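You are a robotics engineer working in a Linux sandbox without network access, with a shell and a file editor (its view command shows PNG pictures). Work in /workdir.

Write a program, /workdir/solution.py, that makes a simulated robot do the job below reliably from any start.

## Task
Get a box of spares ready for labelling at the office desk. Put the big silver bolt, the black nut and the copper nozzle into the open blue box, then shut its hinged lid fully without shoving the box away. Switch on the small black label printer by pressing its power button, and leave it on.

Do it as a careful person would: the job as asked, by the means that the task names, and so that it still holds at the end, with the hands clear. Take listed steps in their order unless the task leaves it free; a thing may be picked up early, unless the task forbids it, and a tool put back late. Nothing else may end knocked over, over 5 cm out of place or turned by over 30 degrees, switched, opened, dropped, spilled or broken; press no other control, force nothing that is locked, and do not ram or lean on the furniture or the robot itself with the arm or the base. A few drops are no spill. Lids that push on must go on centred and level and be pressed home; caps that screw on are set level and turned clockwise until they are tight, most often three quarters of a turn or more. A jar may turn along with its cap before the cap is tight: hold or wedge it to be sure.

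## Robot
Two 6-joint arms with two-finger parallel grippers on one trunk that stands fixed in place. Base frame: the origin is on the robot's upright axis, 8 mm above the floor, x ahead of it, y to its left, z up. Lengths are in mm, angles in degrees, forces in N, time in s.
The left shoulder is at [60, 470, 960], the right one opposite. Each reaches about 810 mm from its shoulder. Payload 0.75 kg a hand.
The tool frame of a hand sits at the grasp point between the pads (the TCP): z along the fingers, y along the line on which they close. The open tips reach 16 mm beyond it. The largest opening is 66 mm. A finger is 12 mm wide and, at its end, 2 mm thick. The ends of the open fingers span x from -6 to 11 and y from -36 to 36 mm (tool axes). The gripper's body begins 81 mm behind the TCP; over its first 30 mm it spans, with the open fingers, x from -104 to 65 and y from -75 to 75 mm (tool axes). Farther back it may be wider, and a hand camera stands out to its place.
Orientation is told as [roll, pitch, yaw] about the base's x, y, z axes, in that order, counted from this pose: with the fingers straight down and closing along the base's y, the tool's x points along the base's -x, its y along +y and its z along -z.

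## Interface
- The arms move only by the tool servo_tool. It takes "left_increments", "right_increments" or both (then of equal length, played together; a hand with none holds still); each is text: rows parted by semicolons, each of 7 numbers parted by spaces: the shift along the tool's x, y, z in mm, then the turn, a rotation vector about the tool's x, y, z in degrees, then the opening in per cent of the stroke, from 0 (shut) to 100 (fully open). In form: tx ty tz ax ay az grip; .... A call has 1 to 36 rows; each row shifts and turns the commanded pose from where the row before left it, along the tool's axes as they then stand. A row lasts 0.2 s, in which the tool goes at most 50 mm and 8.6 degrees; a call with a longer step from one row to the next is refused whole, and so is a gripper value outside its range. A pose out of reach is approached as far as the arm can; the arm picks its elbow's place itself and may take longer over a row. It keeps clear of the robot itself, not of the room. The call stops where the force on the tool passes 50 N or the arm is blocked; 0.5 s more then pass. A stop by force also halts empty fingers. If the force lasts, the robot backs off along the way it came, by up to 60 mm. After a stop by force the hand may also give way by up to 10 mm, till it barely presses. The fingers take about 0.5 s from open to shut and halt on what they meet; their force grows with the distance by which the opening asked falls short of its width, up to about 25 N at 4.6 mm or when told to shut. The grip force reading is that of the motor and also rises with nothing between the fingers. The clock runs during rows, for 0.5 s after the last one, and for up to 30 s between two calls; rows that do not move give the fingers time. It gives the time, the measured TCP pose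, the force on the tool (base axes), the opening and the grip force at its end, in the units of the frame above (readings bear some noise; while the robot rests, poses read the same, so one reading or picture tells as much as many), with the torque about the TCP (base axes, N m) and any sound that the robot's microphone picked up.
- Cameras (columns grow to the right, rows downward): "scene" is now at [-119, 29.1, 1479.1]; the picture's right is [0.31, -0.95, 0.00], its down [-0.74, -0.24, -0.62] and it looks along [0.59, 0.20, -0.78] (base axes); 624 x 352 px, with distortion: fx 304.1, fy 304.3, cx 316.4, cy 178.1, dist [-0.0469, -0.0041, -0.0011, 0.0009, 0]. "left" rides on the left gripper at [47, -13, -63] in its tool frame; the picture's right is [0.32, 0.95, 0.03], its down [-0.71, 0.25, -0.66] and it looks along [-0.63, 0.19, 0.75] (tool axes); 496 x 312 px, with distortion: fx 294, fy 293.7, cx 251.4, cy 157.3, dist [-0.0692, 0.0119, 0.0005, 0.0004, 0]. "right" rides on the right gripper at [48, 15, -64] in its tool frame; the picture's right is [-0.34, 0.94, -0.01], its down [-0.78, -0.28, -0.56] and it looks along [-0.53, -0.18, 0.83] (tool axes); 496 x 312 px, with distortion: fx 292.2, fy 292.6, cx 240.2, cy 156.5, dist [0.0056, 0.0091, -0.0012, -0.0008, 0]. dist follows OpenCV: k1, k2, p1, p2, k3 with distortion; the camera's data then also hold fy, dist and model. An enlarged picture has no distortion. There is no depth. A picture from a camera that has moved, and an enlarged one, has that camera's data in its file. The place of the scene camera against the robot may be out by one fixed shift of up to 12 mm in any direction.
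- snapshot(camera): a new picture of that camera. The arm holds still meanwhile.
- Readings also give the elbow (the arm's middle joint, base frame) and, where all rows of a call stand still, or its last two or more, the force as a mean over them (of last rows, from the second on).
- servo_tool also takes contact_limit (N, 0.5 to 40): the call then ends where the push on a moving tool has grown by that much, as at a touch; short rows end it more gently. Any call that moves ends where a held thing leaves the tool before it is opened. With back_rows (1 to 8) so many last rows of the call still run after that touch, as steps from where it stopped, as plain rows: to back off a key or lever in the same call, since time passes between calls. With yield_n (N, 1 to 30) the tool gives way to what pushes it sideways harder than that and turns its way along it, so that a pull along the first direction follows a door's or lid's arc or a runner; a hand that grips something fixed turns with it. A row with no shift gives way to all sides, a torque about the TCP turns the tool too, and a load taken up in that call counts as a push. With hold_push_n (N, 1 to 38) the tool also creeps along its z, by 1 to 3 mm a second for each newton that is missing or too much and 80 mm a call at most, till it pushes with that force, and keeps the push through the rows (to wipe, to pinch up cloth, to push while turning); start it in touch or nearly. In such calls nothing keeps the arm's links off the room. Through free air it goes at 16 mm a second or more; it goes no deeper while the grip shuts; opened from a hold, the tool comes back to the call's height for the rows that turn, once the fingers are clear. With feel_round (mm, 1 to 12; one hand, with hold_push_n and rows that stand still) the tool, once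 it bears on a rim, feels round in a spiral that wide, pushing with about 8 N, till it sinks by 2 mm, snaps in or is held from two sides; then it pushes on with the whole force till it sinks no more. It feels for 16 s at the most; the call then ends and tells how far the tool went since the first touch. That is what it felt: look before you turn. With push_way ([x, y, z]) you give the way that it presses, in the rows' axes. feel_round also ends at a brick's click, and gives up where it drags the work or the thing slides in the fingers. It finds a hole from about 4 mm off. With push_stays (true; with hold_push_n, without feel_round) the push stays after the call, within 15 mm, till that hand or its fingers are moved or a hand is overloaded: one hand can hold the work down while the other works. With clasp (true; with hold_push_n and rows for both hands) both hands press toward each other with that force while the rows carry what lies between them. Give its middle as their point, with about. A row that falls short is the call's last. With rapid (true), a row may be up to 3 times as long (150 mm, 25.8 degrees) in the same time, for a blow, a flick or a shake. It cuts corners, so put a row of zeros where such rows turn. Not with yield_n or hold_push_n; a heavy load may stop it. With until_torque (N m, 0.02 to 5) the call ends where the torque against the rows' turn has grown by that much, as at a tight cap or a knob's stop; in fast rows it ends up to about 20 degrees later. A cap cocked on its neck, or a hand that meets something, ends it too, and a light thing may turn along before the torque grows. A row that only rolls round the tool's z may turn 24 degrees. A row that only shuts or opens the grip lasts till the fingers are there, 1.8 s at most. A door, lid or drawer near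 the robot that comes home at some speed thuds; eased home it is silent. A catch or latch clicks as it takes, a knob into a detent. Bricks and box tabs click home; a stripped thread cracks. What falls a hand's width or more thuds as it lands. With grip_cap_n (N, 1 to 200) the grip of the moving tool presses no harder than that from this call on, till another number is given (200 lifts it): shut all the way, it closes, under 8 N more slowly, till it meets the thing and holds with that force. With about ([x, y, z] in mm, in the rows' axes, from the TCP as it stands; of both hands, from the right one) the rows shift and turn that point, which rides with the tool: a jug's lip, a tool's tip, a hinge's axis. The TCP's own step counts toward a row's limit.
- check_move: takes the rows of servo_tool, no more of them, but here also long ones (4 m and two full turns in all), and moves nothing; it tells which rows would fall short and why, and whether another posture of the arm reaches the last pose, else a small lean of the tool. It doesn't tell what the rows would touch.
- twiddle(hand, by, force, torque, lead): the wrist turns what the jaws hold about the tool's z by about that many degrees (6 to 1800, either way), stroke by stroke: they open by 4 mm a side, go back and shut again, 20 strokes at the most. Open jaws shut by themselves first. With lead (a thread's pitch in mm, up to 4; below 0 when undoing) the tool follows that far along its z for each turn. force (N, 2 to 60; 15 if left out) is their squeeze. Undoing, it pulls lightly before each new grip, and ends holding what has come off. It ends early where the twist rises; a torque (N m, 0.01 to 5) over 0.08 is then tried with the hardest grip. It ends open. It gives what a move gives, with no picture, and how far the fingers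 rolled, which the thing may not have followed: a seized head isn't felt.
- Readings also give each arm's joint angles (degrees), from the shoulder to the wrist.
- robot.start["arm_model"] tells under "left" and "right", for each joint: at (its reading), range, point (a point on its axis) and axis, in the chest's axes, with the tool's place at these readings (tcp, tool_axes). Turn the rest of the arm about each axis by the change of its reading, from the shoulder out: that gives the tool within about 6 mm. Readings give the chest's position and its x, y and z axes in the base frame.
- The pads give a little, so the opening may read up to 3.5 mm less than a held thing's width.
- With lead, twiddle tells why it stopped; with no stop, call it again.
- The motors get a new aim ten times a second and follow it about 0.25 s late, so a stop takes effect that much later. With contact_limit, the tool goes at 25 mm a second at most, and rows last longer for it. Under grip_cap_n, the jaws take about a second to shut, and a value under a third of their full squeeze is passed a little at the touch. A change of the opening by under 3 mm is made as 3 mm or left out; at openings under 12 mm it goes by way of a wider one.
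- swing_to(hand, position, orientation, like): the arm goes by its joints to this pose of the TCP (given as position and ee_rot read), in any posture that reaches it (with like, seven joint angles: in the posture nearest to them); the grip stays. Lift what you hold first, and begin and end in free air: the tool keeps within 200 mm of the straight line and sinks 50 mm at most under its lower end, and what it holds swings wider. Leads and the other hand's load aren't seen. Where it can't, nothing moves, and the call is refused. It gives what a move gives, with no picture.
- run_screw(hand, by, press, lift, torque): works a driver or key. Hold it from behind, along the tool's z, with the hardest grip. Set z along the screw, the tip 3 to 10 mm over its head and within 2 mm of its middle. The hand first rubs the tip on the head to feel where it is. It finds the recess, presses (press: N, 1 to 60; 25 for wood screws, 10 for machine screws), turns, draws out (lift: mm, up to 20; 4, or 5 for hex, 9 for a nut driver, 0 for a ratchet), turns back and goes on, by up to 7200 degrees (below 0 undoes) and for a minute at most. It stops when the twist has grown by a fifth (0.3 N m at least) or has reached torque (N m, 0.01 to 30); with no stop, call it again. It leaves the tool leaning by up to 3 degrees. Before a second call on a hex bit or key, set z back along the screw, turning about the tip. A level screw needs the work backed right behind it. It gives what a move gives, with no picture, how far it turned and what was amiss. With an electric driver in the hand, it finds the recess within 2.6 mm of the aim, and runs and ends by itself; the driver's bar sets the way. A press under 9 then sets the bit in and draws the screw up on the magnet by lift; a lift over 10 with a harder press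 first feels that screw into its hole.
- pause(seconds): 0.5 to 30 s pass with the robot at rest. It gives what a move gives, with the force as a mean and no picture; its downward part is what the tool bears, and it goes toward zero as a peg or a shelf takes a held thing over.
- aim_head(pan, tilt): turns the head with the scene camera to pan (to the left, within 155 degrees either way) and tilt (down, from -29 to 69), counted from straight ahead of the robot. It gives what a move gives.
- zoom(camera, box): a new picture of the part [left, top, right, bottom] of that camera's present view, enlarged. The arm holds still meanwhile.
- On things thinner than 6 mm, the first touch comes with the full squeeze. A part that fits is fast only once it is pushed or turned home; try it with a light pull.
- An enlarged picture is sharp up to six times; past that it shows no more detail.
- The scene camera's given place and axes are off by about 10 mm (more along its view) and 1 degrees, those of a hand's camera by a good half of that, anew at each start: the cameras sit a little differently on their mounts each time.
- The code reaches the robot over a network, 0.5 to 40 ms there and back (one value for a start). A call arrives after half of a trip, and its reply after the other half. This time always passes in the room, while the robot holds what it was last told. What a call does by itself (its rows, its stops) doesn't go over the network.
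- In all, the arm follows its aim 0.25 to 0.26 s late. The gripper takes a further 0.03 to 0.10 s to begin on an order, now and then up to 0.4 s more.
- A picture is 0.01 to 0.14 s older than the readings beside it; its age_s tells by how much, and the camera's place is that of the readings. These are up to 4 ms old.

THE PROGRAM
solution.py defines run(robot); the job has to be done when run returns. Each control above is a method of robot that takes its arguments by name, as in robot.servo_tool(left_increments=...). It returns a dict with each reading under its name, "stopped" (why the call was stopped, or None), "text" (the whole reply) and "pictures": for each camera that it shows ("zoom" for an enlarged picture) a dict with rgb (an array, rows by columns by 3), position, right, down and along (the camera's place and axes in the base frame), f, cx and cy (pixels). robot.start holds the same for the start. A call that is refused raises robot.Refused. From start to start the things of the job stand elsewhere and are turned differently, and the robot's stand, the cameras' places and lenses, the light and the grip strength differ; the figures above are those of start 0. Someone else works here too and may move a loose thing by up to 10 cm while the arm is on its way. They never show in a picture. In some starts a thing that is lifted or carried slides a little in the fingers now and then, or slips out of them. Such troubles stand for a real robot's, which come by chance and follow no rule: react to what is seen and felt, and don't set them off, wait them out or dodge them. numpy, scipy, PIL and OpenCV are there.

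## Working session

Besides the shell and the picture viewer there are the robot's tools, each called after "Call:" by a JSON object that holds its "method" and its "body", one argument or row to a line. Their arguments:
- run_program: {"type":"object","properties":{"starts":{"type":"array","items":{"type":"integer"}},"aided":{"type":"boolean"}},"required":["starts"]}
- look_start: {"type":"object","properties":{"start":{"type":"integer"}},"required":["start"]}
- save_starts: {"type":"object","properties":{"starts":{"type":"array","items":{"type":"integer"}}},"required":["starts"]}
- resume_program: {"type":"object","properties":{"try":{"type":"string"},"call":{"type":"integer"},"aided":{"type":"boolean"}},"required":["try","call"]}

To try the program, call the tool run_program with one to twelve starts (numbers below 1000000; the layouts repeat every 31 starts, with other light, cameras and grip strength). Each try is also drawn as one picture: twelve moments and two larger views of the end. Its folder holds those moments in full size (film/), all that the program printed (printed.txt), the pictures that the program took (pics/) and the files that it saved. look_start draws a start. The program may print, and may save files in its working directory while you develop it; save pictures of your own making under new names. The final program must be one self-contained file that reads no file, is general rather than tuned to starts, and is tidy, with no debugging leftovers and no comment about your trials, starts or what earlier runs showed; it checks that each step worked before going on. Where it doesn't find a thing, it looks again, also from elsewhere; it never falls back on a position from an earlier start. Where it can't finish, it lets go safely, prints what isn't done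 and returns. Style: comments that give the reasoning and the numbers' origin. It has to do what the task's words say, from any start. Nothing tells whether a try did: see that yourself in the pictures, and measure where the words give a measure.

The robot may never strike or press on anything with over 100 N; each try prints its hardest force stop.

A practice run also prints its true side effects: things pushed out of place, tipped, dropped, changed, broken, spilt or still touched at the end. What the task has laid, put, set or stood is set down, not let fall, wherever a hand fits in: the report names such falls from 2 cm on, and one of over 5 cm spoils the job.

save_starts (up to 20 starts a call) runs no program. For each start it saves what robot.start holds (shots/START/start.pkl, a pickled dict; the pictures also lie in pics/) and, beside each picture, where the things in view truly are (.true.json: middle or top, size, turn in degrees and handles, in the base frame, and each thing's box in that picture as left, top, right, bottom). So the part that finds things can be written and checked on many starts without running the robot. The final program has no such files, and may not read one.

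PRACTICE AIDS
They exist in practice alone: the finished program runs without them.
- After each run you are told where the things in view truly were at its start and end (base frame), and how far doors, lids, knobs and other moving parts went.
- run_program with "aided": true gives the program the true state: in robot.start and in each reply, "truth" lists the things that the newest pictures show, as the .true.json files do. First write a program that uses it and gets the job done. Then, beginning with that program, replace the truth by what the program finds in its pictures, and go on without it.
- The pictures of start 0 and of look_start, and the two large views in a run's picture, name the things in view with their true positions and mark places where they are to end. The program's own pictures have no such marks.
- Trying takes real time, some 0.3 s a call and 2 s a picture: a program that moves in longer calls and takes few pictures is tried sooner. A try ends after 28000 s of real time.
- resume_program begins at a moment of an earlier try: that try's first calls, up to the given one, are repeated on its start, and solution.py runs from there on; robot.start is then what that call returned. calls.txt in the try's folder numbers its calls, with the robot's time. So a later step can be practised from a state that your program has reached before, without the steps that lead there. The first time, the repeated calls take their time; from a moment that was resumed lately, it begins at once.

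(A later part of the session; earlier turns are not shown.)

```bash
cd /workdir && sed -n 255,340p src/d_vision.py; cat src/f_arm.py src/g_room.py
```

```text
            return match > 0.72 and self.worst > 0.6 and self.detail > 0.35
        return match > 0.65 and self.worst > 0.4 and self.detail > 0.35 and self.colour > 0.25 * self.seen


class Silhouettes:
    """Compares a shape's silhouette with the colours and edges of a shrunk picture."""
    SPAN, HALF = 32, 36  # pixels to which the thing is shrunk, and half the side of a template
    BORDER = 60          # unknown pixels all round, so that a thing may lie partly outside

    def __init__(self, view, eye, axes, shape, about, screens):
        self.view, self.eye, self.axes, self.shape = view, eye, axes, shape
        depth = max((about + shape.height * UP - eye) @ axes[:, 2], 60)
        self.shrink = min(self.SPAN * depth / (shape.span * view.focal), 1)
        like, self.ground = self._shrunk(shape.likeness(view)), self._shrunk(view.bareness)
        pixels = (np.dstack(np.indices(like.shape)[::-1]) - self.BORDER + 0.5) / self.shrink - 0.5
        self.spots = view.cast(pixels, eye, axes, about[2] + shape.height)
        known = view.in_sight(pixels) & ~blocked(screens, eye, self.spots)
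        grain = cv2.GaussianBlur(self._shrunk(view.grain), (0, 0), 0.6) * 2 / self.shrink
        grain /= np.maximum(length(grain), 1)[..., None]
        self.evidence = np.float32(np.dstack([like, known, grain]) * known[..., None])

    def _shrunk(self, layer):
        small = cv2.resize(np.float32(layer), None, fx=self.shrink, fy=self.shrink, interpolation=cv2.INTER_AREA)
        return cv2.copyMakeBorder(small, *[self.BORDER] * 4, cv2.BORDER_REPLICATE)

    def _template(self, outlines, edge_weight):
        """Colour inside the outlines counts for the thing; its lack, or colour around, against."""
        inside = np.zeros((6 * self.HALF + 3,) * 2, np.uint8)
        for outline in outlines:
            paint(inside, 3 * (outline * self.shrink + self.HALF) + 1, 255)
        inside = np.float32(cv2.blur(inside, (3, 3))[1::3, 1::3]) / 255
        around = cv2.dilate(inside, np.ones((9, 9))) - inside
        grain = edge_grain(inside)
        inside /= max(inside.sum(), 1)
        return np.dstack([1.5 * inside - around / max(around.sum(), 1), -0.5 * inside,
                          edge_weight * grain / max(length(grain).sum(), 1)])

    def _slide(self, template, cell, reach):
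        """The best score of a template within `reach` of a cell, and the cell that has it."""
        half = self.HALF + reach
        row, column = np.clip(cell, half, np.array(self.ground.shape) - half - 1)
        patch = self.evidence[row - half:row + half + 1, column - half:column + half + 1]
        scores = cv2.matchTemplate(patch, template, cv2.TM_CCORR)
        return scores.max(), np.array([row, column]) - reach + np.unravel_index(scores.argmax(), scores.shape)

    def colour_score(self, outlines):
        """1 for a silhouette that is all in sight and alone of its colour; -0.5 for bare desk."""
        cell = np.round((np.vstack(outlines).mean(0) + 0.5) * self.shrink - 0.5)
        middle = (cell + 0.5) / self.shrink - 0.5
        template = self._template([outline - middle for outline in outlines], 0)
        return self._slide(template, cell[::-1].astype(int) + self.BORDER, 0)[0]

    def _seeds(self, allowed):
        """Cells in patches of the colour, those on bare desk first; all over if the area is small."""
        allowed = allowed(self.spots) * self.evidence[..., 1]
        like = cv2.morphologyEx(self.evidence[..., 0], cv2.MORPH_TOPHAT, np.ones((2 * self.SPAN,) * 2))
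        like += 0.5 * length(self.evidence[..., 2:])
        blobs = (cv2.GaussianBlur(like, (0, 0), 7) - cv2.GaussianBlur(like, (0, 0), 18)) * allowed
        cells = np.argwhere((blobs > 0.05) & (blobs == cv2.dilate(blobs, np.ones((19, 19)))))
        lattice = 26 * np.argwhere(cv2.blur(like * allowed, (26, 26))[::26, ::26] > 0.12)
        blobs *= 0.03 + cv2.GaussianBlur(self.ground, (0, 0), 18) ** 3
        return sorted(cells, key=lambda cell: -blobs[tuple(cell)])[:9] + list(lattice) * (len(lattice) < 14)

    def search(self, solids, allowed):
        """The best few (x, y, yaw) among the spots for which `allowed` holds."""
        solids = [np.zeros((1, 3))] + [solid - self.shape.height * UP for solid in solids]

        def tried(cell, yaw, reach):
            middle, *outlines = (self.view.project(self.spots[tuple(cell)] + solid @ turn(2, -yaw),
                                                   self.eye, self.axes)[0] for solid in solids)
            score, cell = self._slide(self._template([outline - middle for outline in outlines], 2), cell, reach)
            return score, tuple(cell), yaw

        chosen = []
        for score, cell, yaw in sorted((tried(cell, yaw, 19) for cell in self._seeds(allowed)
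                                        for yaw in range(0, self.shape.period, 12)), reverse=True):
            rivals = [other for _, near, other in chosen if length(np.subtract(cell, near)) < 0.4 * self.SPAN]
            if score > 0.2 and len(chosen) < 12 and all(abs(wrap(yaw - other)) > 40 for other in rivals):
                chosen.append((score, cell, yaw))
        # Again from the better spots, since the perspective changes, and in finer turns.
        for step in (8, 4):
            chosen = [max(tried(cell, yaw + k * step, 6) for k in (-1, 0, 1)) for _, cell, yaw in chosen]
        return [(*self.spots[cell][:2], yaw) for score, cell, yaw in sorted(set(chosen), reverse=True)[:6]
                if score > 0.6 * max(chosen)[0]]


# ---------------------------------------------------------------------------- moving an arm

class Arm:
    """Drives one arm along paths of true joint angles, allowing for its errors and its lag."""

    def __init__(self, robot, world, hand):
        self.robot, self.world, self.hand = robot, world, hand
        self.reply = robot.start
        self.heading = np.ones(6)
        self.trim = {1: np.zeros(6), -1: np.zeros(6)}  # lag beyond the model, learnt on the way
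        self.opening = FULL_OPENING
        self.command = forward(hand, self.readings)[:2]
        self.command_known = False
        self.sounds = []
        self.held = None  # the grip in which it holds a part

    @property
    def readings(self):
        return np.delete(np.array(self.reply[self.hand + "_joint angles"], float), 2)

    @property
    def joints(self):
        return self.readings + self.world.joint_errors(self.hand, self.readings)

    @property
    def pose(self):
        return forward(self.hand, self.joints)[:2]

    @property
    def width(self):
        return self.reply[self.hand + "_grip_width"]

    @property
    def force(self):
        return np.array(self.reply[self.hand + "_contact_force"], float)

    def spans(self, part):
        """Whether the fingers have halted at a part's width; the pads give by up to 3.5 mm."""
        return -8 < self.width - part.shape.width * part.size[0] < 6

    def heard(self, word):
        return any(word in sound for sound in self.sounds)

    def _play(self, rows, **options):
        """Send rows of six numbers, 36 to a call. Tells whether all of them ran."""
        grip = 100 * min(self.opening / FULL_OPENING, 1)
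        for first in range(0, len(rows), 36):
            text = ";".join(" ".join(f"{value:.3f}" for value in (*row, grip))
                            for row in rows[first:first + 36])
            self.reply = self.robot.servo_tool(**{self.hand + "_increments": text}, **options)
            if self.reply.get("heard"):
                self.sounds.append(str(self.reply["heard"]))
            if self.reply["stopped"]:
                # A stop puts the command back to about where the tool is.
                self.command = forward(self.hand, self.readings)[:2]
                self.command_known = False
                return False
        return True

    def _lead(self, readings):
        """The command that brings the motors to these readings, with the present heading."""
        trim = np.where(self.heading > 0, self.trim[1], self.trim[-1])
        return forward(self.hand, readings + motor_lag(readings, self.heading) + trim)[:2]

    def _rows_to(self, tcp, axes):
        """Rows that take the command to a pose, within the 50 mm and 8.6 degrees of a row."""
        from_tcp, from_axes = self.command
        swing = Rotation.from_matrix(from_axes.T @ axes).as_rotvec(degrees=True)
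        count = int(max(length(tcp - from_tcp) / 45, length(swing) / 8.3)) + 1
        self.command = tcp, axes
        return [np.r_[(tcp - from_tcp) @ from_axes @ rotation(swing * k / count), swing] / count
                for k in range(count)]

    def anchor(self):
        """In free air, make the command known again: swing_to sets it outright."""
        if self.command_known:
            return
        tcp, axes = self._lead(self.readings)
        angles = Rotation.from_matrix(axes @ tool_axes(0.0)).as_euler("xyz", degrees=True)
        try:
            self.reply = self.robot.swing_to(hand=self.hand, position=tcp.tolist(),
                                             orientation=angles.tolist(),
                                             like=np.insert(self.readings, 2, 0).tolist())
        except self.robot.Refused:
            return
        if not self.reply["stopped"]:
            self.command, self.command_known = (tcp, axes), True

    def follow(self, path, **options):
        """Pass through postures, one a row. Tells whether the arm got through unstopped."""
        rows, last = [], self.readings
        for joints in path:
            readings = joints - self.world.joint_errors(self.hand, joints)
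            moved = np.abs(readings - last) > 0.1  # the readings' own step
            self.heading = np.where(moved, np.sign(readings - last), self.heading)
            last = np.where(moved, readings, last)
            rows += self._rows_to(*self._lead(readings))
        through = self._play(rows, **options)
        if self.held and self.width < 5:
            part, self.held = self.held.part, None
            part.last_seen = np.r_[self.pose[0][:2], self.world.desk]
            raise Setback(f"the {part.name} has slipped out")
        return through

    def settle(self, joints, within=1.5):
        """After a move through free air, learn what lag is left and take it out."""
        for _ in range(3):
            if length(forward(self.hand, joints)[0] - self.pose[0]) < within:
                break
            for sense, trim in self.trim.items():
                trim += np.where(self.heading == sense, 0.8 * (joints - self.joints), 0)
                np.clip(trim, -1.2, 1.2, out=trim)
            if not self.follow([joints]):
                return False
        return True

    def line(self, tcp, axes=None, step=8.0, **options):
        """Move the TCP straight to a place, by `step` a row, turning evenly to the axes."""
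        from_tcp, from_axes = self.pose
        swing = np.zeros(3) if axes is None else Rotation.from_matrix(
            from_axes.T @ axes).as_rotvec(degrees=True)
        count = int(max(length(tcp - from_tcp) / step, length(swing) / 4)) + 1
        path = [self.joints]
        for share in np.arange(1, count + 1) / count:
            joints = inverse(self.hand, from_tcp + (tcp - from_tcp) * share,
                             from_axes @ rotation(swing * share), near=path[-1])
            if np.isnan(joints).any():
                break
            path.append(joints)
        return self.follow(path[1:], **options) and len(path) > count

    def reach(self, tcp, axes):
        """Go straight to a pose, the last bit slowly, and come to rest exactly there."""
        return (self.line(tcp, axes, step=6.0)
                and self.settle(inverse(self.hand, tcp, axes, near=self.joints), within=1.2))

    def press(self, tcp, axes, push, depths, most):
        """Aim ever deeper along `push` until something clicks or has given by `most`; back off.

        A soft arm that presses also veers aside and would drag the thing along, so each step
        takes that drift out.
        """
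        start, aside = self.pose[0], np.zeros(3)
        self.reach(tcp + depths[0] * push, axes)
        self.sounds.clear()
        for depth in depths[1:]:
            joints = inverse(self.hand, tcp + depth * push + aside, axes, near=self.joints)
            if np.isnan(joints).any() or not self.follow([joints]) or self.heard("click"):
                break
            way = self.pose[0] - tcp
            if way @ push > most:
                break
            aside -= 0.6 * (way - (way @ push) * push)
        self.line(start, axes)
        return self.heard("click")

    def tap(self, tcp, axes, way, depths):
        """Strike ever deeper along `way` until something clicks; back off.

        At about 100 mm a second, a light thing's own inertia holds it against the finger.
        """
        self.sounds.clear()
        for depth in depths:
            if self.heard("click") or not self.reach(tcp - 20 * way, axes):
                break
            # The arm trails by more than a row, so the aim has to dwell at the far end.
            stroke = inverse(self.hand, tcp + np.outer([depth, depth, depth, -28], way), axes, near=self.joints)
            if np.isnan(stroke).any() or not self.follow(stroke):
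                break
        self.line(tcp - 28 * way, axes)
        return self.heard("click")

    def grip(self, opening):
        if opening != self.opening:
            self.opening, self.held = opening, None
            self._play([np.zeros(6)] * 2)


# ---------------------------------------------------------------------------- keeping clear

# The plate that bears the arms and their feet on it, as the head camera shows them; its mast.
ROBOT_BLOCKS = [block((-255, -607, 775), (181, 607, 838)),
                block((-140, 370, 830), (162, 570, 860)), block((-140, -570, 830), (162, -370, 860)),
                block((-10, 400, 830), (130, 540, 985)), block((-10, -540, 830), (130, -400, 985))]
MAST = block((-260, -70, 830), (-80, 70, 1550))


def finger_balls(opening, side):
    """Balls (x, y, z, radius) that fill one finger, a wedge that widens by 1 in 3 from its end."""
    balls = []
    for back in (1, 6, 12, 19, 27, 37, 49, 63, 76):
        half_width = 5.5 + 0.33 * min(back, 63) - 0.5 * max(back - 63, 0)
        half_thick = 1.2 + 0.175 * min(back, 63)
        across = (-1, 0, 1) if back < 45 else (-1, 1)
        balls += [(TIP[0] + k * (half_width - half_thick), side * (opening / 2 + half_thick),
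                   TIP[2] - back, 1.15 * half_thick) for k in across]
    return np.array(balls)


def body_balls(hand):
    """Balls that fill the rail, hand camera, motor, the bracket on the far side, and the wrist."""
    aside = 15 * SENSE[hand]
    rail = [(x, y, -83, 20) for x in (-9, 9) for y in (-60, -30, 0, 30, 60)]
    return np.array(rail + [(56, aside, -72, 18), (35, aside, -82, 11), (-6, 0, -115, 33),
                            (-55, 0, -125, 18), (-84, -9, -114, 27), (-84, 9, -114, 27),
                            (0, 0, -160, 38), (0, 0, -200, 40)], float)


def arm_balls(hand, joints, in_tool):
    """Middles (..., n, 3) and radii of the balls `in_tool` and then of the arm's links."""
    tcp, axes, elbow = forward(hand, joints)
    wrist = tcp - axes[..., 2] * WRIST_TO_TCP
    links = [wrist + (elbow - wrist) * share for share in (0.16, 0.32, 0.5, 0.68, 0.84, 1)]
    middles = tcp[..., None, :] + in_tool[:, :3] @ np.swapaxes(axes, -1, -2)
    return (np.concatenate([middles, np.stack(links, axis=-2)], axis=-2),
            np.r_[in_tool[:, 3], np.full(len(links), 38.0)])


def arm_blocks(hand, joints):
    """Blocks round the upper arm, the forearm, the gripper's body and the fingers."""
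    tcp, axes, elbow = forward(hand, joints)
    wrist = tcp - axes[:, 2] * WRIST_TO_TCP
    upper = turn(2, SENSE[hand] * joints[0]) @ turn(1, joints[1])
    crank = SHOULDER[hand] + upper[:, 2] * ((elbow - SHOULDER[hand]) @ upper[:, 2])
    links = [((a + b) / 2, np.c_[unit(b - a), upper[:, 1], np.cross(unit(b - a), upper[:, 1])],
              np.array([length(b - a) / 2 + 32, half, half]))
             for a, b, half in ((SHOULDER[hand], crank, 24), (crank, elbow, 38), (elbow, wrist, 36))]
    gripper = [block((-35, -35, -235), (35, 35, -95)), block((-112, -38, -145), (0, 38, -87)),
               block((-30, -80, -103), (30, 80, -60)), block((0, -32, -92), (74, 32, -54)),
               block((-18, -52, -60), (18, 52, 16))]
    return links + moved_blocks(gripper, axes, tcp)


def distance_to(blocks, points):
    """Distance of each point to the nearest block; below zero inside one."""
    flat = points.reshape(-1, 3).astype(np.float32)
    nearest = np.full(len(flat), 1e4, np.float32)
    for middle, axes, half in blocks:
        x, y, z = np.abs(np.float32(axes.T) @ (flat - np.float32(middle)).T) - np.float32(half)[:, None]
        outside = np.sqrt(np.maximum(x, 0) ** 2 + np.maximum(y, 0) ** 2 + np.maximum(z, 0) ** 2)
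        nearest = np.minimum(nearest, outside + np.minimum(np.maximum(np.maximum(x, y), z), 0))
    return nearest.reshape(points.shape[:-1])


class Room:
    """The free space for one hand with a given opening and load.

    Walls are not looked for. Instead the hand keeps within FENCE of the lines from its shoulder
    to the things, which stand on the near half of a desk that is some 750 mm deep.
    """
    FENCE = 370.0

    def __init__(self, hand, blocks, desk, sites, opening, load=None, floor=-np.inf, fingers=(-1, 1)):
        self.hand, self.blocks = hand, blocks + ROBOT_BLOCKS + [MAST]
        self.spokes = (np.reshape(sites, (-1, 3)) - SHOULDER[hand])[:, :2]
        low = [finger_balls(opening, side) for side in fingers] + ([] if load is None else [load])
        self.in_tool = np.vstack(low + [body_balls(hand)])
        self.low_count = sum(map(len, low))
        # Fingers and load may go down to `floor`; all else stays over what lies flat on the desk.
        self.floors = floor, max(floor, desk + 8)

    def clearance(self, joints, more_blocks=()):
        middles, radii = arm_balls(self.hand, joints, self.in_tool)
        floors = np.where(np.arange(len(radii)) < self.low_count, *self.floors)
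        gaps = np.minimum(distance_to(self.blocks + list(more_blocks), middles), middles[..., 2] - floors) - radii
        if len(self.spokes):
            out = (middles[..., ::6, None, :] - SHOULDER[self.hand])[..., :2]
            along = np.clip((out * self.spokes).sum(-1) / length(self.spokes) ** 2, 0, 1)
            stray = length(out - along[..., None] * self.spokes).min(-1)
            gaps[..., ::6] = np.minimum(gaps[..., ::6], np.maximum(self.FENCE - stray, 480 - length(out[..., 0, :])) - 50)
        return gaps.min(-1)

    def marks(self, joints):
        """Three far-apart points of the hand, whose travel measures a move."""
        marks = np.array([(0, 0, 16, 0), (-90, 60, -100, 0), (-90, -60, -100, 0)], float)
        return arm_balls(self.hand, joints, marks)[0][..., :3, :]

    def stride(self, start, goal, step, max_turn=6.0):
        """Postures from start to goal, so close that no part of the hand goes over `step` each."""
        fine = np.linspace(start, goal, 9)
        way = length(np.diff(self.marks(fine), axis=0)).max(-1).sum()
        count = int(max(way / step, np.abs(goal - start).max() / max_turn)) + 1
        return np.linspace(start, goal, count + 1)


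class Route:
    """Finds a way between two postures, by growing a tree of free moves from each till they meet."""

    def __init__(self, room, start, goal, rng):
        self.room, self.ends, self.rng = room, np.array([start, goal]), rng
        self.end_marks, self.end_gaps = room.marks(self.ends), room.clearance(self.ends)
        self.margin = None

    def _advance(self, start, aim):
        """How far the straight move toward `aim` gets, and whether that is all the way."""
        way = self.room.stride(start, aim, 10)
        # The ends may be tighter than the margin; the need grows with the distance from them.
        away = length(self.room.marks(way)[:, None] - self.end_marks).max(-1)
        need = np.minimum(self.end_gaps - 2 + 0.1 * np.maximum(away - 30, 0), self.margin).min(-1)
        barred = np.flatnonzero(self.room.clearance(way[1:]) < need[1:])
        return (way[int(0.8 * barred[0])], False) if len(barred) else (aim, True)

    def _grow(self):
        trees = [[[end]] for end in self.ends]  # a branch is the chain of postures from its root
        for count in range(500):
            # The aims scatter round the postures between the ends, more of them above than below.
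            scatter = self.rng.normal(size=6) * [12, 12, 16, 14, 18, 25] + [0, -8, 0, 0, 8, 0]
            shares = np.clip(self.rng.normal(self.rng.uniform(), 0.5, 6), 0, 1)
            aim = ([1 - shares, shares] * self.ends).sum(0) + scatter * self.rng.uniform(0.2, 2.2)
            aim, chains = np.clip(aim, JOINT_LOW, JOINT_HIGH), {}
            for side in (count % 2, 1 - count % 2):
                nearest = np.argmin(length(np.array([chain[-1] for chain in trees[side]]) - aim))
                aim, met = self._advance(trees[side][nearest][-1], aim)
                chains[side] = trees[side][nearest] + [aim]
                trees[side].append(chains[side])
            if met:
                return chains[0] + chains[1][-2::-1]
        return None

    def _taut(self, stations):
        """The same way backward, with its corners cut as far as they are free."""
        path = [stations[0]] + [posture for a, b in zip(stations, stations[1:])
                                for posture in self.room.stride(a, b, 40)[1:]]
        kept = [len(path) - 1]
        while kept[-1]:
            kept.append(next((k for k in range(kept[-1] - 1)
                              if self._advance(path[kept[-1]], path[k])[1]), kept[-1] - 1))
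        return np.array(path)[kept]

    def _cost(self, stations):
        """Short ways are better, and low ones, in case a load slips."""
        marks = self.room.marks(np.vstack(np.linspace(stations[:-1], stations[1:], 5, axis=1)))
        return length(np.diff(marks, axis=0)).mean(-1).sum() + 2 * marks[:, 0, 2].max()

    def _eased(self, stations):
        """Nudge the inner stations at random, and keep what helps."""
        cost = self._cost(stations)
        for _ in range(150 * (len(stations) - 2)):
            k, trial = self.rng.integers(1, len(stations) - 1), stations.copy()
            trial[k] = np.clip(self.rng.normal(trial[k], 4), JOINT_LOW, JOINT_HIGH)
            if self._cost(trial) < cost and all(self._advance(trial[near], trial[k])[1] for near in (k - 1, k + 1)):
                stations, cost = trial, self._cost(trial)
        return stations

    def stations(self):
        """Postures between which the joints can move straight, or None."""
        for self.margin in (18, 13, 8):
            if self._advance(*self.ends)[1]:
                return self.ends
            ways = [self._taut(self._taut(way)) for way in itertools.islice(iter(self._grow, None), 4)]
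            if ways:
                return min(map(self._eased, ways), key=self._cost)
        return None


def tightness(clearance, least=3.0, ample=16.0):
    """Cost of a clearance: none when ample, rising as it shrinks, inf under the least."""
    return np.where(clearance >= least, 0.25 * np.maximum(ample - clearance, 0) ** 2, np.inf)


def cheapest(costs, further_costs, ceiling=np.inf):
    """Index and total of the best candidate. The dear further costs are reckoned only as needed."""
    order = np.argsort(costs)
    order = order[np.isfinite(costs[order])]
    best = None
    for first in range(0, len(order), 200):
        batch = order[first:first + 200]
        if costs[batch[0]] >= ceiling:
            break
        totals = np.nan_to_num(costs[batch] + further_costs(batch), nan=np.inf, posinf=np.inf)
        if totals.min() < ceiling:
            best, ceiling = batch[totals.argmin()], totals.min()
    return best, ceiling
```

```bash
cd /workdir && cat src/h_plans.py
```

```text
# ---------------------------------------------------------------------------- choosing moves
#
# Each plan lays out a grid of tool poses and takes the cheapest. The costs are in rough points:
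# ten stand for a marked drawback, such as an arm near full stretch or a gap under 10 mm.

Plan = types.SimpleNamespace
APPROACH = 55.0  # the straight last stretch to a grip or a release; it clears a 45 mm rim
LID_FALLS = 42.0  # hinge friction holds the lid down to about 50 degrees; below, it falls shut


def best_of(plans):
    return min(filter(None, plans), key=lambda plan: plan.cost, default=None)


class Planner:
    def __init__(self, world, arms):
        self.world, self.arms = world, arms

    def other_arms(self, hand):
        return [one for other, arm in self.arms.items() if other != hand for one in arm_blocks(other, arm.joints)]

    def room(self, hand, opening, but=(), more=(), **options):
        return Room(hand, self.world.blocks(but) + list(more), self.world.desk, self.world.sites, opening, **options)

    def effort(self, hand, joints):
        """Cost of getting to postures from the present one."""
        return 0.04 * length(joints - self.arms[hand].joints)

    def park(self, hand, eye, spots, weights):
        """A high, folded posture that hides least of the spots from the head's camera."""
        options = np.array([(waist, *fold) for waist in range(-165, 31, 15)
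                            for fold in ((-35, 105, 0, 100, 0), (-12, 95, 0, 95, 0))], float)
        hidden = [weights @ blocked(arm_blocks(hand, joints), eye, spots) / weights.sum() for joints in options]
        # An arm that points ahead or inward would be in the other arm's way.
        return options[np.argmin(100 * np.array(hidden) + 0.03 * np.abs(options[:, 0] + 90))]

    def view(self, hand, sample, points, distances, but=(), facing=UP, wish=None, floor=25.0):
        """A posture from which the hand's camera sees the points, best from the side `facing`."""
        mount, axes = sample.mounted(self.world.values[sample.unknowns])
        middle = (points.min(0) + points.max(0)) / 2
        yaw, pitch, lean, distance = grid(range(0, 360, 15), range(-75, 76, 15), range(-45, 46, 15), distances)
        tools = tool_axes(yaw, pitch, lean)
        sight = tools @ unit(axes[:, 2] - 0.12 * axes[:, 1])  # the fingers leave most room there
        eyes = middle - sight * distance[:, None]
        joints = inverse(hand, eyes - tools @ mount, tools)
        slant = np.degrees(np.arccos(np.clip(-sight @ facing, -1, 1)))
        costs = (strain(joints) + 0.02 * np.maximum(slant - 30, 0) ** 2 + 15 * np.log(distance / distances[0])
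                 + (self.effort(hand, joints) if wish is None else wish(joints)))
        held = self.arms[hand].held
        room = self.room(hand, FULL_OPENING, floor=self.world.desk + floor, load=held and held.load)
        screens = self.world.blocks(but) + ROBOT_BLOCKS
        points = points[np.linspace(0, len(points) - 1, min(len(points), 24)).astype(int)]

        def further_costs(batch):
            pixels = sample.project(points, eyes[batch], tools[batch] @ axes)[0]
            seen = (sample.in_sight(pixels, 12) & ~blocked(screens, eyes[batch, None], points)).mean(-1)
            return np.where(seen > 0.3, 70 * (1 - seen), np.inf) + tightness(room.clearance(joints[batch]), 14, 22)

        best, cost = cheapest(np.where(slant < 70, costs, np.inf), further_costs)
        return None if best is None else Plan(hand=hand, joints=joints[best], cost=cost)

    def _straight(self, hand, room, tcp, tools, way, least):
        """Postures at the far end of a straight approach, and the cost of the whole stretch."""
        end = inverse(hand, tcp, tools)
        stretch = inverse(hand, tcp + np.multiply.outer(np.linspace(0, APPROACH, 4), way), tools, near=end)
        costs = tightness(room.clearance(end), least)
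        open_end = np.isfinite(costs)
        costs[open_end] = tightness(room.clearance(stretch[:, open_end]).min(0), least)
        return stretch[-1], costs + 0.5 * strain(stretch).max(0)

    def grips(self, hand, part, makeshift):
        """The ways to close on a part, cheapest first; of those that hold it alike, only one.

        Makeshift grips have less play and lean further; they serve to get it out of a corner.
        """
        shape, size = part.shape, part.size
        opening = shape.width * size[0] + (11 if makeshift else 20)
        upright_tube = shape.period == 1
        leans = range(-48, 49, 12) if makeshift else (-10, 0, 10) if upright_tube else shape.leans
        # Fingers that close a little askew turn the part till it lies square between them.
        yaw, skew, pitch, lean, along, climb = grid(
            shape.closing_yaws(), [0] if upright_tube else [-16, 0, 16], range(-80, 81, 10),
            leans, shape.grip_places[:None if makeshift else 3], [0.5, 0])
        tools = tool_axes(part.place[YAW] + yaw + skew, pitch, lean)
        offsets = np.outer(along * size[0], shape.posture[:, 2])
        middles = part.origin + (shape.middle(size) + offsets) @ part.axes.T
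        # The tips pass the part's middle by 8 mm, or as far as they can while 3 mm off the desk.
        tips = middles + 8 * tools[..., 2]
        lowest = tips[:, 2] - np.abs(tools[:, 2, :2]) @ [TIP_HALF_WIDTH, opening / 2]
        short = np.maximum(part.origin[2] + 3 - lowest, 0)
        tcps = tips + short[:, None] * UP - tools @ TIP
        joints = inverse(hand, tcps, tools)
        costs = (0.003 * pitch ** 2 + np.abs(lean) * (1.2 if shape.standing else 0.3) + 0.6 * np.abs(skew) + short
                 + 0.03 * (along - shape.grip_places[0]) ** 2 - climb + strain(joints) + 0.5 * self.effort(hand, joints))
        keep = np.flatnonzero(np.isfinite(costs))
        ways = unit(climb[:, None] * UP - tools[..., 2])
        room = self.room(hand, opening, but=[part], floor=self.world.desk - 20)
        joints[keep], stretch_costs = self._straight(hand, room, tcps[keep], tools[keep], ways[keep], 0)
        costs[keep] += stretch_costs
        balls, given = shape.sized_balls(size), set()
        for k in keep[np.argsort(costs[keep])]:
            kind = yaw[k] * (not shape.standing), pitch[k], lean[k] * (not shape.standing), along[k]
            if np.isfinite(costs[k]) and kind not in given and len(given) < 30:
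                given.add(kind)
                square = tool_axes(yaw[k], *kind[1:3])
                held_axes = square.T @ shape.posture
                held_middle = (middles[k] - tcps[k]) @ tools[k] - offsets[k] @ square
                yield Plan(hand=hand, part=part, tcp=tcps[k], axes=tools[k], way=ways[k], hover=joints[k],
                           opening=opening, cost=costs[k], held_axes=held_axes, held_middle=held_middle,
                           load=np.c_[balls[:, :3] @ held_axes.T + held_middle, balls[:, 3]])

    def in_box(self, part):
        """Targets in the tray: one for each way up in which the part is steady and fits."""
        box = self.world.box
        x, y = grid([-66, -40, 0, 40, 66], [-32, -16, 0, 16, 32])
        spots = np.c_[x, y, np.full(len(x), Box.FLOOR)] * box.size[0] @ box.axes.T + box.origin
        # The earlier parts keep to the tray's sides, to leave room for the last.
        costs = 0.2 * (32 - np.abs(y)) * (part is not self.world.parts[-1])
        shapes = part.shapes if isinstance(part.shape, Nozzle) else part.shapes[:1]
        return [Plan(spots=spots, costs=costs, shape=shape) for shape in shapes
                if 2 * shape.middle(part.size)[2] < Box.HEADROOM * box.size[0]]

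    def on_desk(self, part, view):
        """Targets on bare desk, with room around, from which a part can be taken anew."""
        world = self.world
        x, y = grid(range(-400, 401, 40), range(-400, 401, 40))
        spots = world.box.origin + np.c_[x, y, 0 * x]
        known = np.vstack(world.sites + [world.box.corners()])
        hull = cv2.convexHull(np.float32(known[:, :2]))
        spots = spots[[cv2.pointPolygonTest(hull, tuple(spot[:2]), True) > 0 for spot in spots]]
        pixels = view.project(spots[:, None] + ring(35, 0, 8), *world.camera(view))[0]
        bare = cv2.remap(view.bareness, np.float32(pixels), None, cv2.INTER_NEAREST).mean(-1)
        gap = distance_to(world.blocks(but=[part]) + ROBOT_BLOCKS, spots + 60 * UP)
        stretch = length((spots - SHOULDER[nearer_hands(world.box.origin)[0]])[:, :2])
        costs = (60 * (1 - bare) + 0.004 * np.maximum(170 - gap, 0) ** 2 + 0.2 * np.maximum(stretch - 480, 0)
                 + 100 * (length(spots - part.origin) < 50))
        best = np.argsort(costs)[:30]
        return [Plan(spots=spots[best], costs=costs[best] - costs.min(), shape=part.shape)]

    def transfer(self, hands, part, targets, ceiling=np.inf, makeshift=False):
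        """The best way to grip a part so that it can be set down at one of the targets."""
        best = None
        for hand in hands:
            for grip in self.grips(hand, part, makeshift):
                if grip.cost >= ceiling:
                    break
                grip.release = self.best_release(grip, targets, ceiling - grip.cost)
                if grip.release:
                    best, ceiling = grip, grip.cost + grip.release.cost - 2  # less is not worth the search
        return best

    def best_release(self, grip, targets, ceiling=np.inf):
        best = None
        for target in targets:
            best = self.release(grip, target, best.cost if best else ceiling) or best
        return best

    def release(self, grip, target, ceiling=np.inf):
        """The best pose at which the held part touches down, upright or all but lying flat."""
        hand, part, rest = grip.hand, grip.part, target.shape
        opening = part.shape.width * part.size[0] + 12
        tools = tool_axes(*grid(range(0, 360, 15), range(-70, 71, 10), range(-48, 49, 12)))
        held = np.vstack(rest.own_solids(part.size)) @ grip.held_axes.T + grip.held_middle
        tips = TIP + np.array([(x * TIP_HALF_WIDTH, y * opening / 2, 0) for x in (-1, 1) for y in (-1, 1)])
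        height = np.maximum(-(tools[:, 2] @ held.T).min(-1), 1.5 - (tools[:, 2] @ tips.T).min(-1))
        drop = height + tools[:, 2] @ grip.held_middle - rest.middle(part.size)[2]
        # A nozzle stays upright only if it is set down so, and topples only if it leans far.
        uprightness = np.abs(tools[:, 2] @ grip.held_axes[:, 2])
        settles = uprightness > (0.995 if isinstance(rest, Nozzle) else 0.8) if rest.standing else uprightness < 0.65
        turns, places = np.int64(grid(np.flatnonzero(settles & (drop < 16.5)), range(len(target.spots))))
        tools, drop, spots = tools[turns], drop[turns], target.spots[places]
        tcps = spots - tools @ grip.held_middle * [1, 1, 0] + height[turns, None] * UP
        joints = inverse(hand, tcps, tools)
        ways = unit(2 * UP - tools[..., 2])
        yaws = bearing(tools @ (grip.held_axes[:, 0] if rest.standing else -grip.held_axes[:, 2]))
        room = self.room(hand, opening, but=[part], load=grip.load)
        costs = ((0.05 if isinstance(rest, Nozzle) else 0.1) * drop ** 2 + target.costs[places] + strain(joints)
                 + 0.02 * length(joints - grip.hover))
        balls = rest.sized_balls(part.size)

        def further_costs(some):
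            lying = spots[some, None] + (balls[:, :3] @ rest.posture.T + rest.middle(part.size)) @ turn(2, -yaws[some])
            return (tightness((distance_to(room.blocks, lying) - balls[:, 3]).min(-1), 2, 10)
                    + self._straight(hand, room, tcps[some], tools[some], ways[some], 2)[1])

        best, cost = cheapest(costs, further_costs, ceiling)
        if best is None:
            return None
        return Plan(tcp=tcps[best], axes=tools[best], way=ways[best], opening=opening, cost=cost,
                    hover=inverse(hand, tcps[best] + APPROACH * ways[best], tools[best], near=joints[best]),
                    shape=rest, place=np.r_[spots[best] - self.world.desk * UP, yaws[best], 0])

    def lid_sweep(self, hand):
        """Postures in which the open hand straddles the lid's edge, and one pad draws it over.

        The pad follows the edge's arc, so it does not rub on it; rubbing would drag the box along.
        """
        box = self.world.box
        angles = np.linspace(box.place[LID] + 6, LID_FALLS, 12)
        yaw, pitch, lean, x, share = grid(range(0, 360, 15), range(-75, 76, 15), range(-60, 61, 12), range(-72, 73, 24), (0, 0.6))
        lids = box.axes @ turn(0, -angles)[:, None]
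        tools = box.axes @ turn(0, (angles[0] - angles)[:, None] * share) @ tool_axes(yaw, pitch, lean)
        edge = np.c_[x, np.full(len(x), 5 - Box.LID_WIDTH), np.full(len(x), Box.LID_DEPTH - 2)]
        edges = box.origin + (box.axes @ Box.HINGE + (lids @ edge[..., None])[..., 0]) * box.size[0]
        forth = -(lids @ unit(np.array([0, Box.LID_DEPTH, Box.LID_WIDTH])))
        side = -np.sign((tools[0, ..., 1] * forth[0]).sum(-1))  # of the finger behind the lid
        pad = TIP + np.c_[0 * side, side * FULL_OPENING / 2, np.full(len(x), -16.0)]
        squareness = (-side[:, None] * tools[..., 1] * forth).sum(-1).min(0)
        keep = np.flatnonzero((squareness > 0.4) & ((tools[..., 2] * lids[..., 1]).sum(-1).min(0) > 0.15))
        tools, side = tools[:, keep], side[keep]
        tcps = edges[:, keep] - (tools @ pad[keep, :, None])[..., 0]
        # It comes in along the lid's plane and leaves upward.
        tcps = np.concatenate([tcps[:1] - 40 * lids[0, ..., 1], tcps, tcps[-1:] + 40 * UP])
        tools = np.concatenate([tools[:1], tools, tools[-1:]])
        joints = inverse(hand, tcps, tools, near=inverse(hand, tcps[6], tools[6]))
        costs = (strain(joints).max(0) + 60 * (1 - squareness[keep]) + 0.05 * np.abs(x[keep])
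                 + 0.5 * np.abs(np.diff(joints, axis=0)).max((0, 2)) + 0.5 * self.effort(hand, joints[0]))
        rooms = {sign: self.room(hand, FULL_OPENING, but=[box], fingers=[-sign]) for sign in (-1, 1)}

        def further_costs(batch):
            gaps = np.zeros(len(batch))
            for sign, room in rooms.items():
                these = side[batch] == sign
                gaps[these] = np.min([room.clearance(joints[step, batch[these]], box.blocks(angle)) for step, angle in
                                      ((0, box.place[LID]), (1, box.place[LID]), (4, angles[3]), (8, angles[7]), (12, angles[11]), (13, angles[11]))], axis=0)
            return tightness(gaps, 4, 14)

        best, cost = cheapest(costs, further_costs)
        return None if best is None else Plan(hand=hand, path=joints[:, best], cost=cost)

    def poke(self, hand, spots, push, steepest, back):
        """A pose in which the shut fingertips touch one of the spots, to press along `push`.

        `back` leads from there to where the hand waits beforehand.
        """
        yaw, pitch, lean, spot = grid(range(0, 360, 15), range(-90, 91, 10), range(-60, 61, 15), range(len(spots)))
        tools = tool_axes(yaw, pitch, lean)
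        slant = np.degrees(np.arccos(np.clip(tools[..., 2] @ push, -1, 1)))
        # Aslant, a corner of the tips touches first.
        corner = TIP + np.clip(4 * push @ tools, -1, 1) * [TIP_HALF_WIDTH - 1, 1.5, 0]
        tcps = spots[spot.astype(int)] - (tools @ corner[..., None])[..., 0]
        joints = inverse(hand, tcps, tools)
        hovers = inverse(hand, tcps + back, tools, near=joints)
        costs = (np.where(slant < steepest, 0.006 * slant ** 2, np.inf) + strain(joints) + 0.5 * strain(hovers)
                 + 1.5 * spot + 0.5 * self.effort(hand, joints))
        whole, body = self.room(hand, 0.0), self.room(hand, 0.0, fingers=())
        best, cost = cheapest(costs, lambda batch: tightness(whole.clearance(hovers[batch]), 8, 16)
                              + tightness(body.clearance(joints[batch]), 12, 24))
        if best is None:
            return None
        return Plan(hand=hand, tcp=tcps[best], axes=tools[best], hover=hovers[best], back=back, cost=cost)

    def lid_press(self, hand):
        """Over the latch, as near to the front as the lid's top is flat. The lid may stand ajar."""
        box = self.world.box
        on_lid = np.array([(x, 19 - Box.LID_WIDTH, Box.LID_DEPTH) for x in (0, -30, 30, -60, 60)])
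        shut, ajar = (box.origin + (on_lid @ turn(0, angle) + Box.HINGE) * box.size[0] @ box.axes.T
                      for angle in (0.0, box.place[LID]))
        return self.poke(hand, shut, -UP, 62, ajar[0] - shut[0] + 22 * box.axes @ (UP @ turn(0, box.place[LID])))

    def button_press(self, hand):
        """The finger comes down at 30 degrees, so that it also holds the printer to the desk."""
        printer = self.world.printer
        button, push = printer.origin + printer.axes @ Printer.BUTTON * printer.size[0], printer.axes[:, 1]
        return self.poke(hand, button[None], push, 68, 15 * UP - 25 * push)
```

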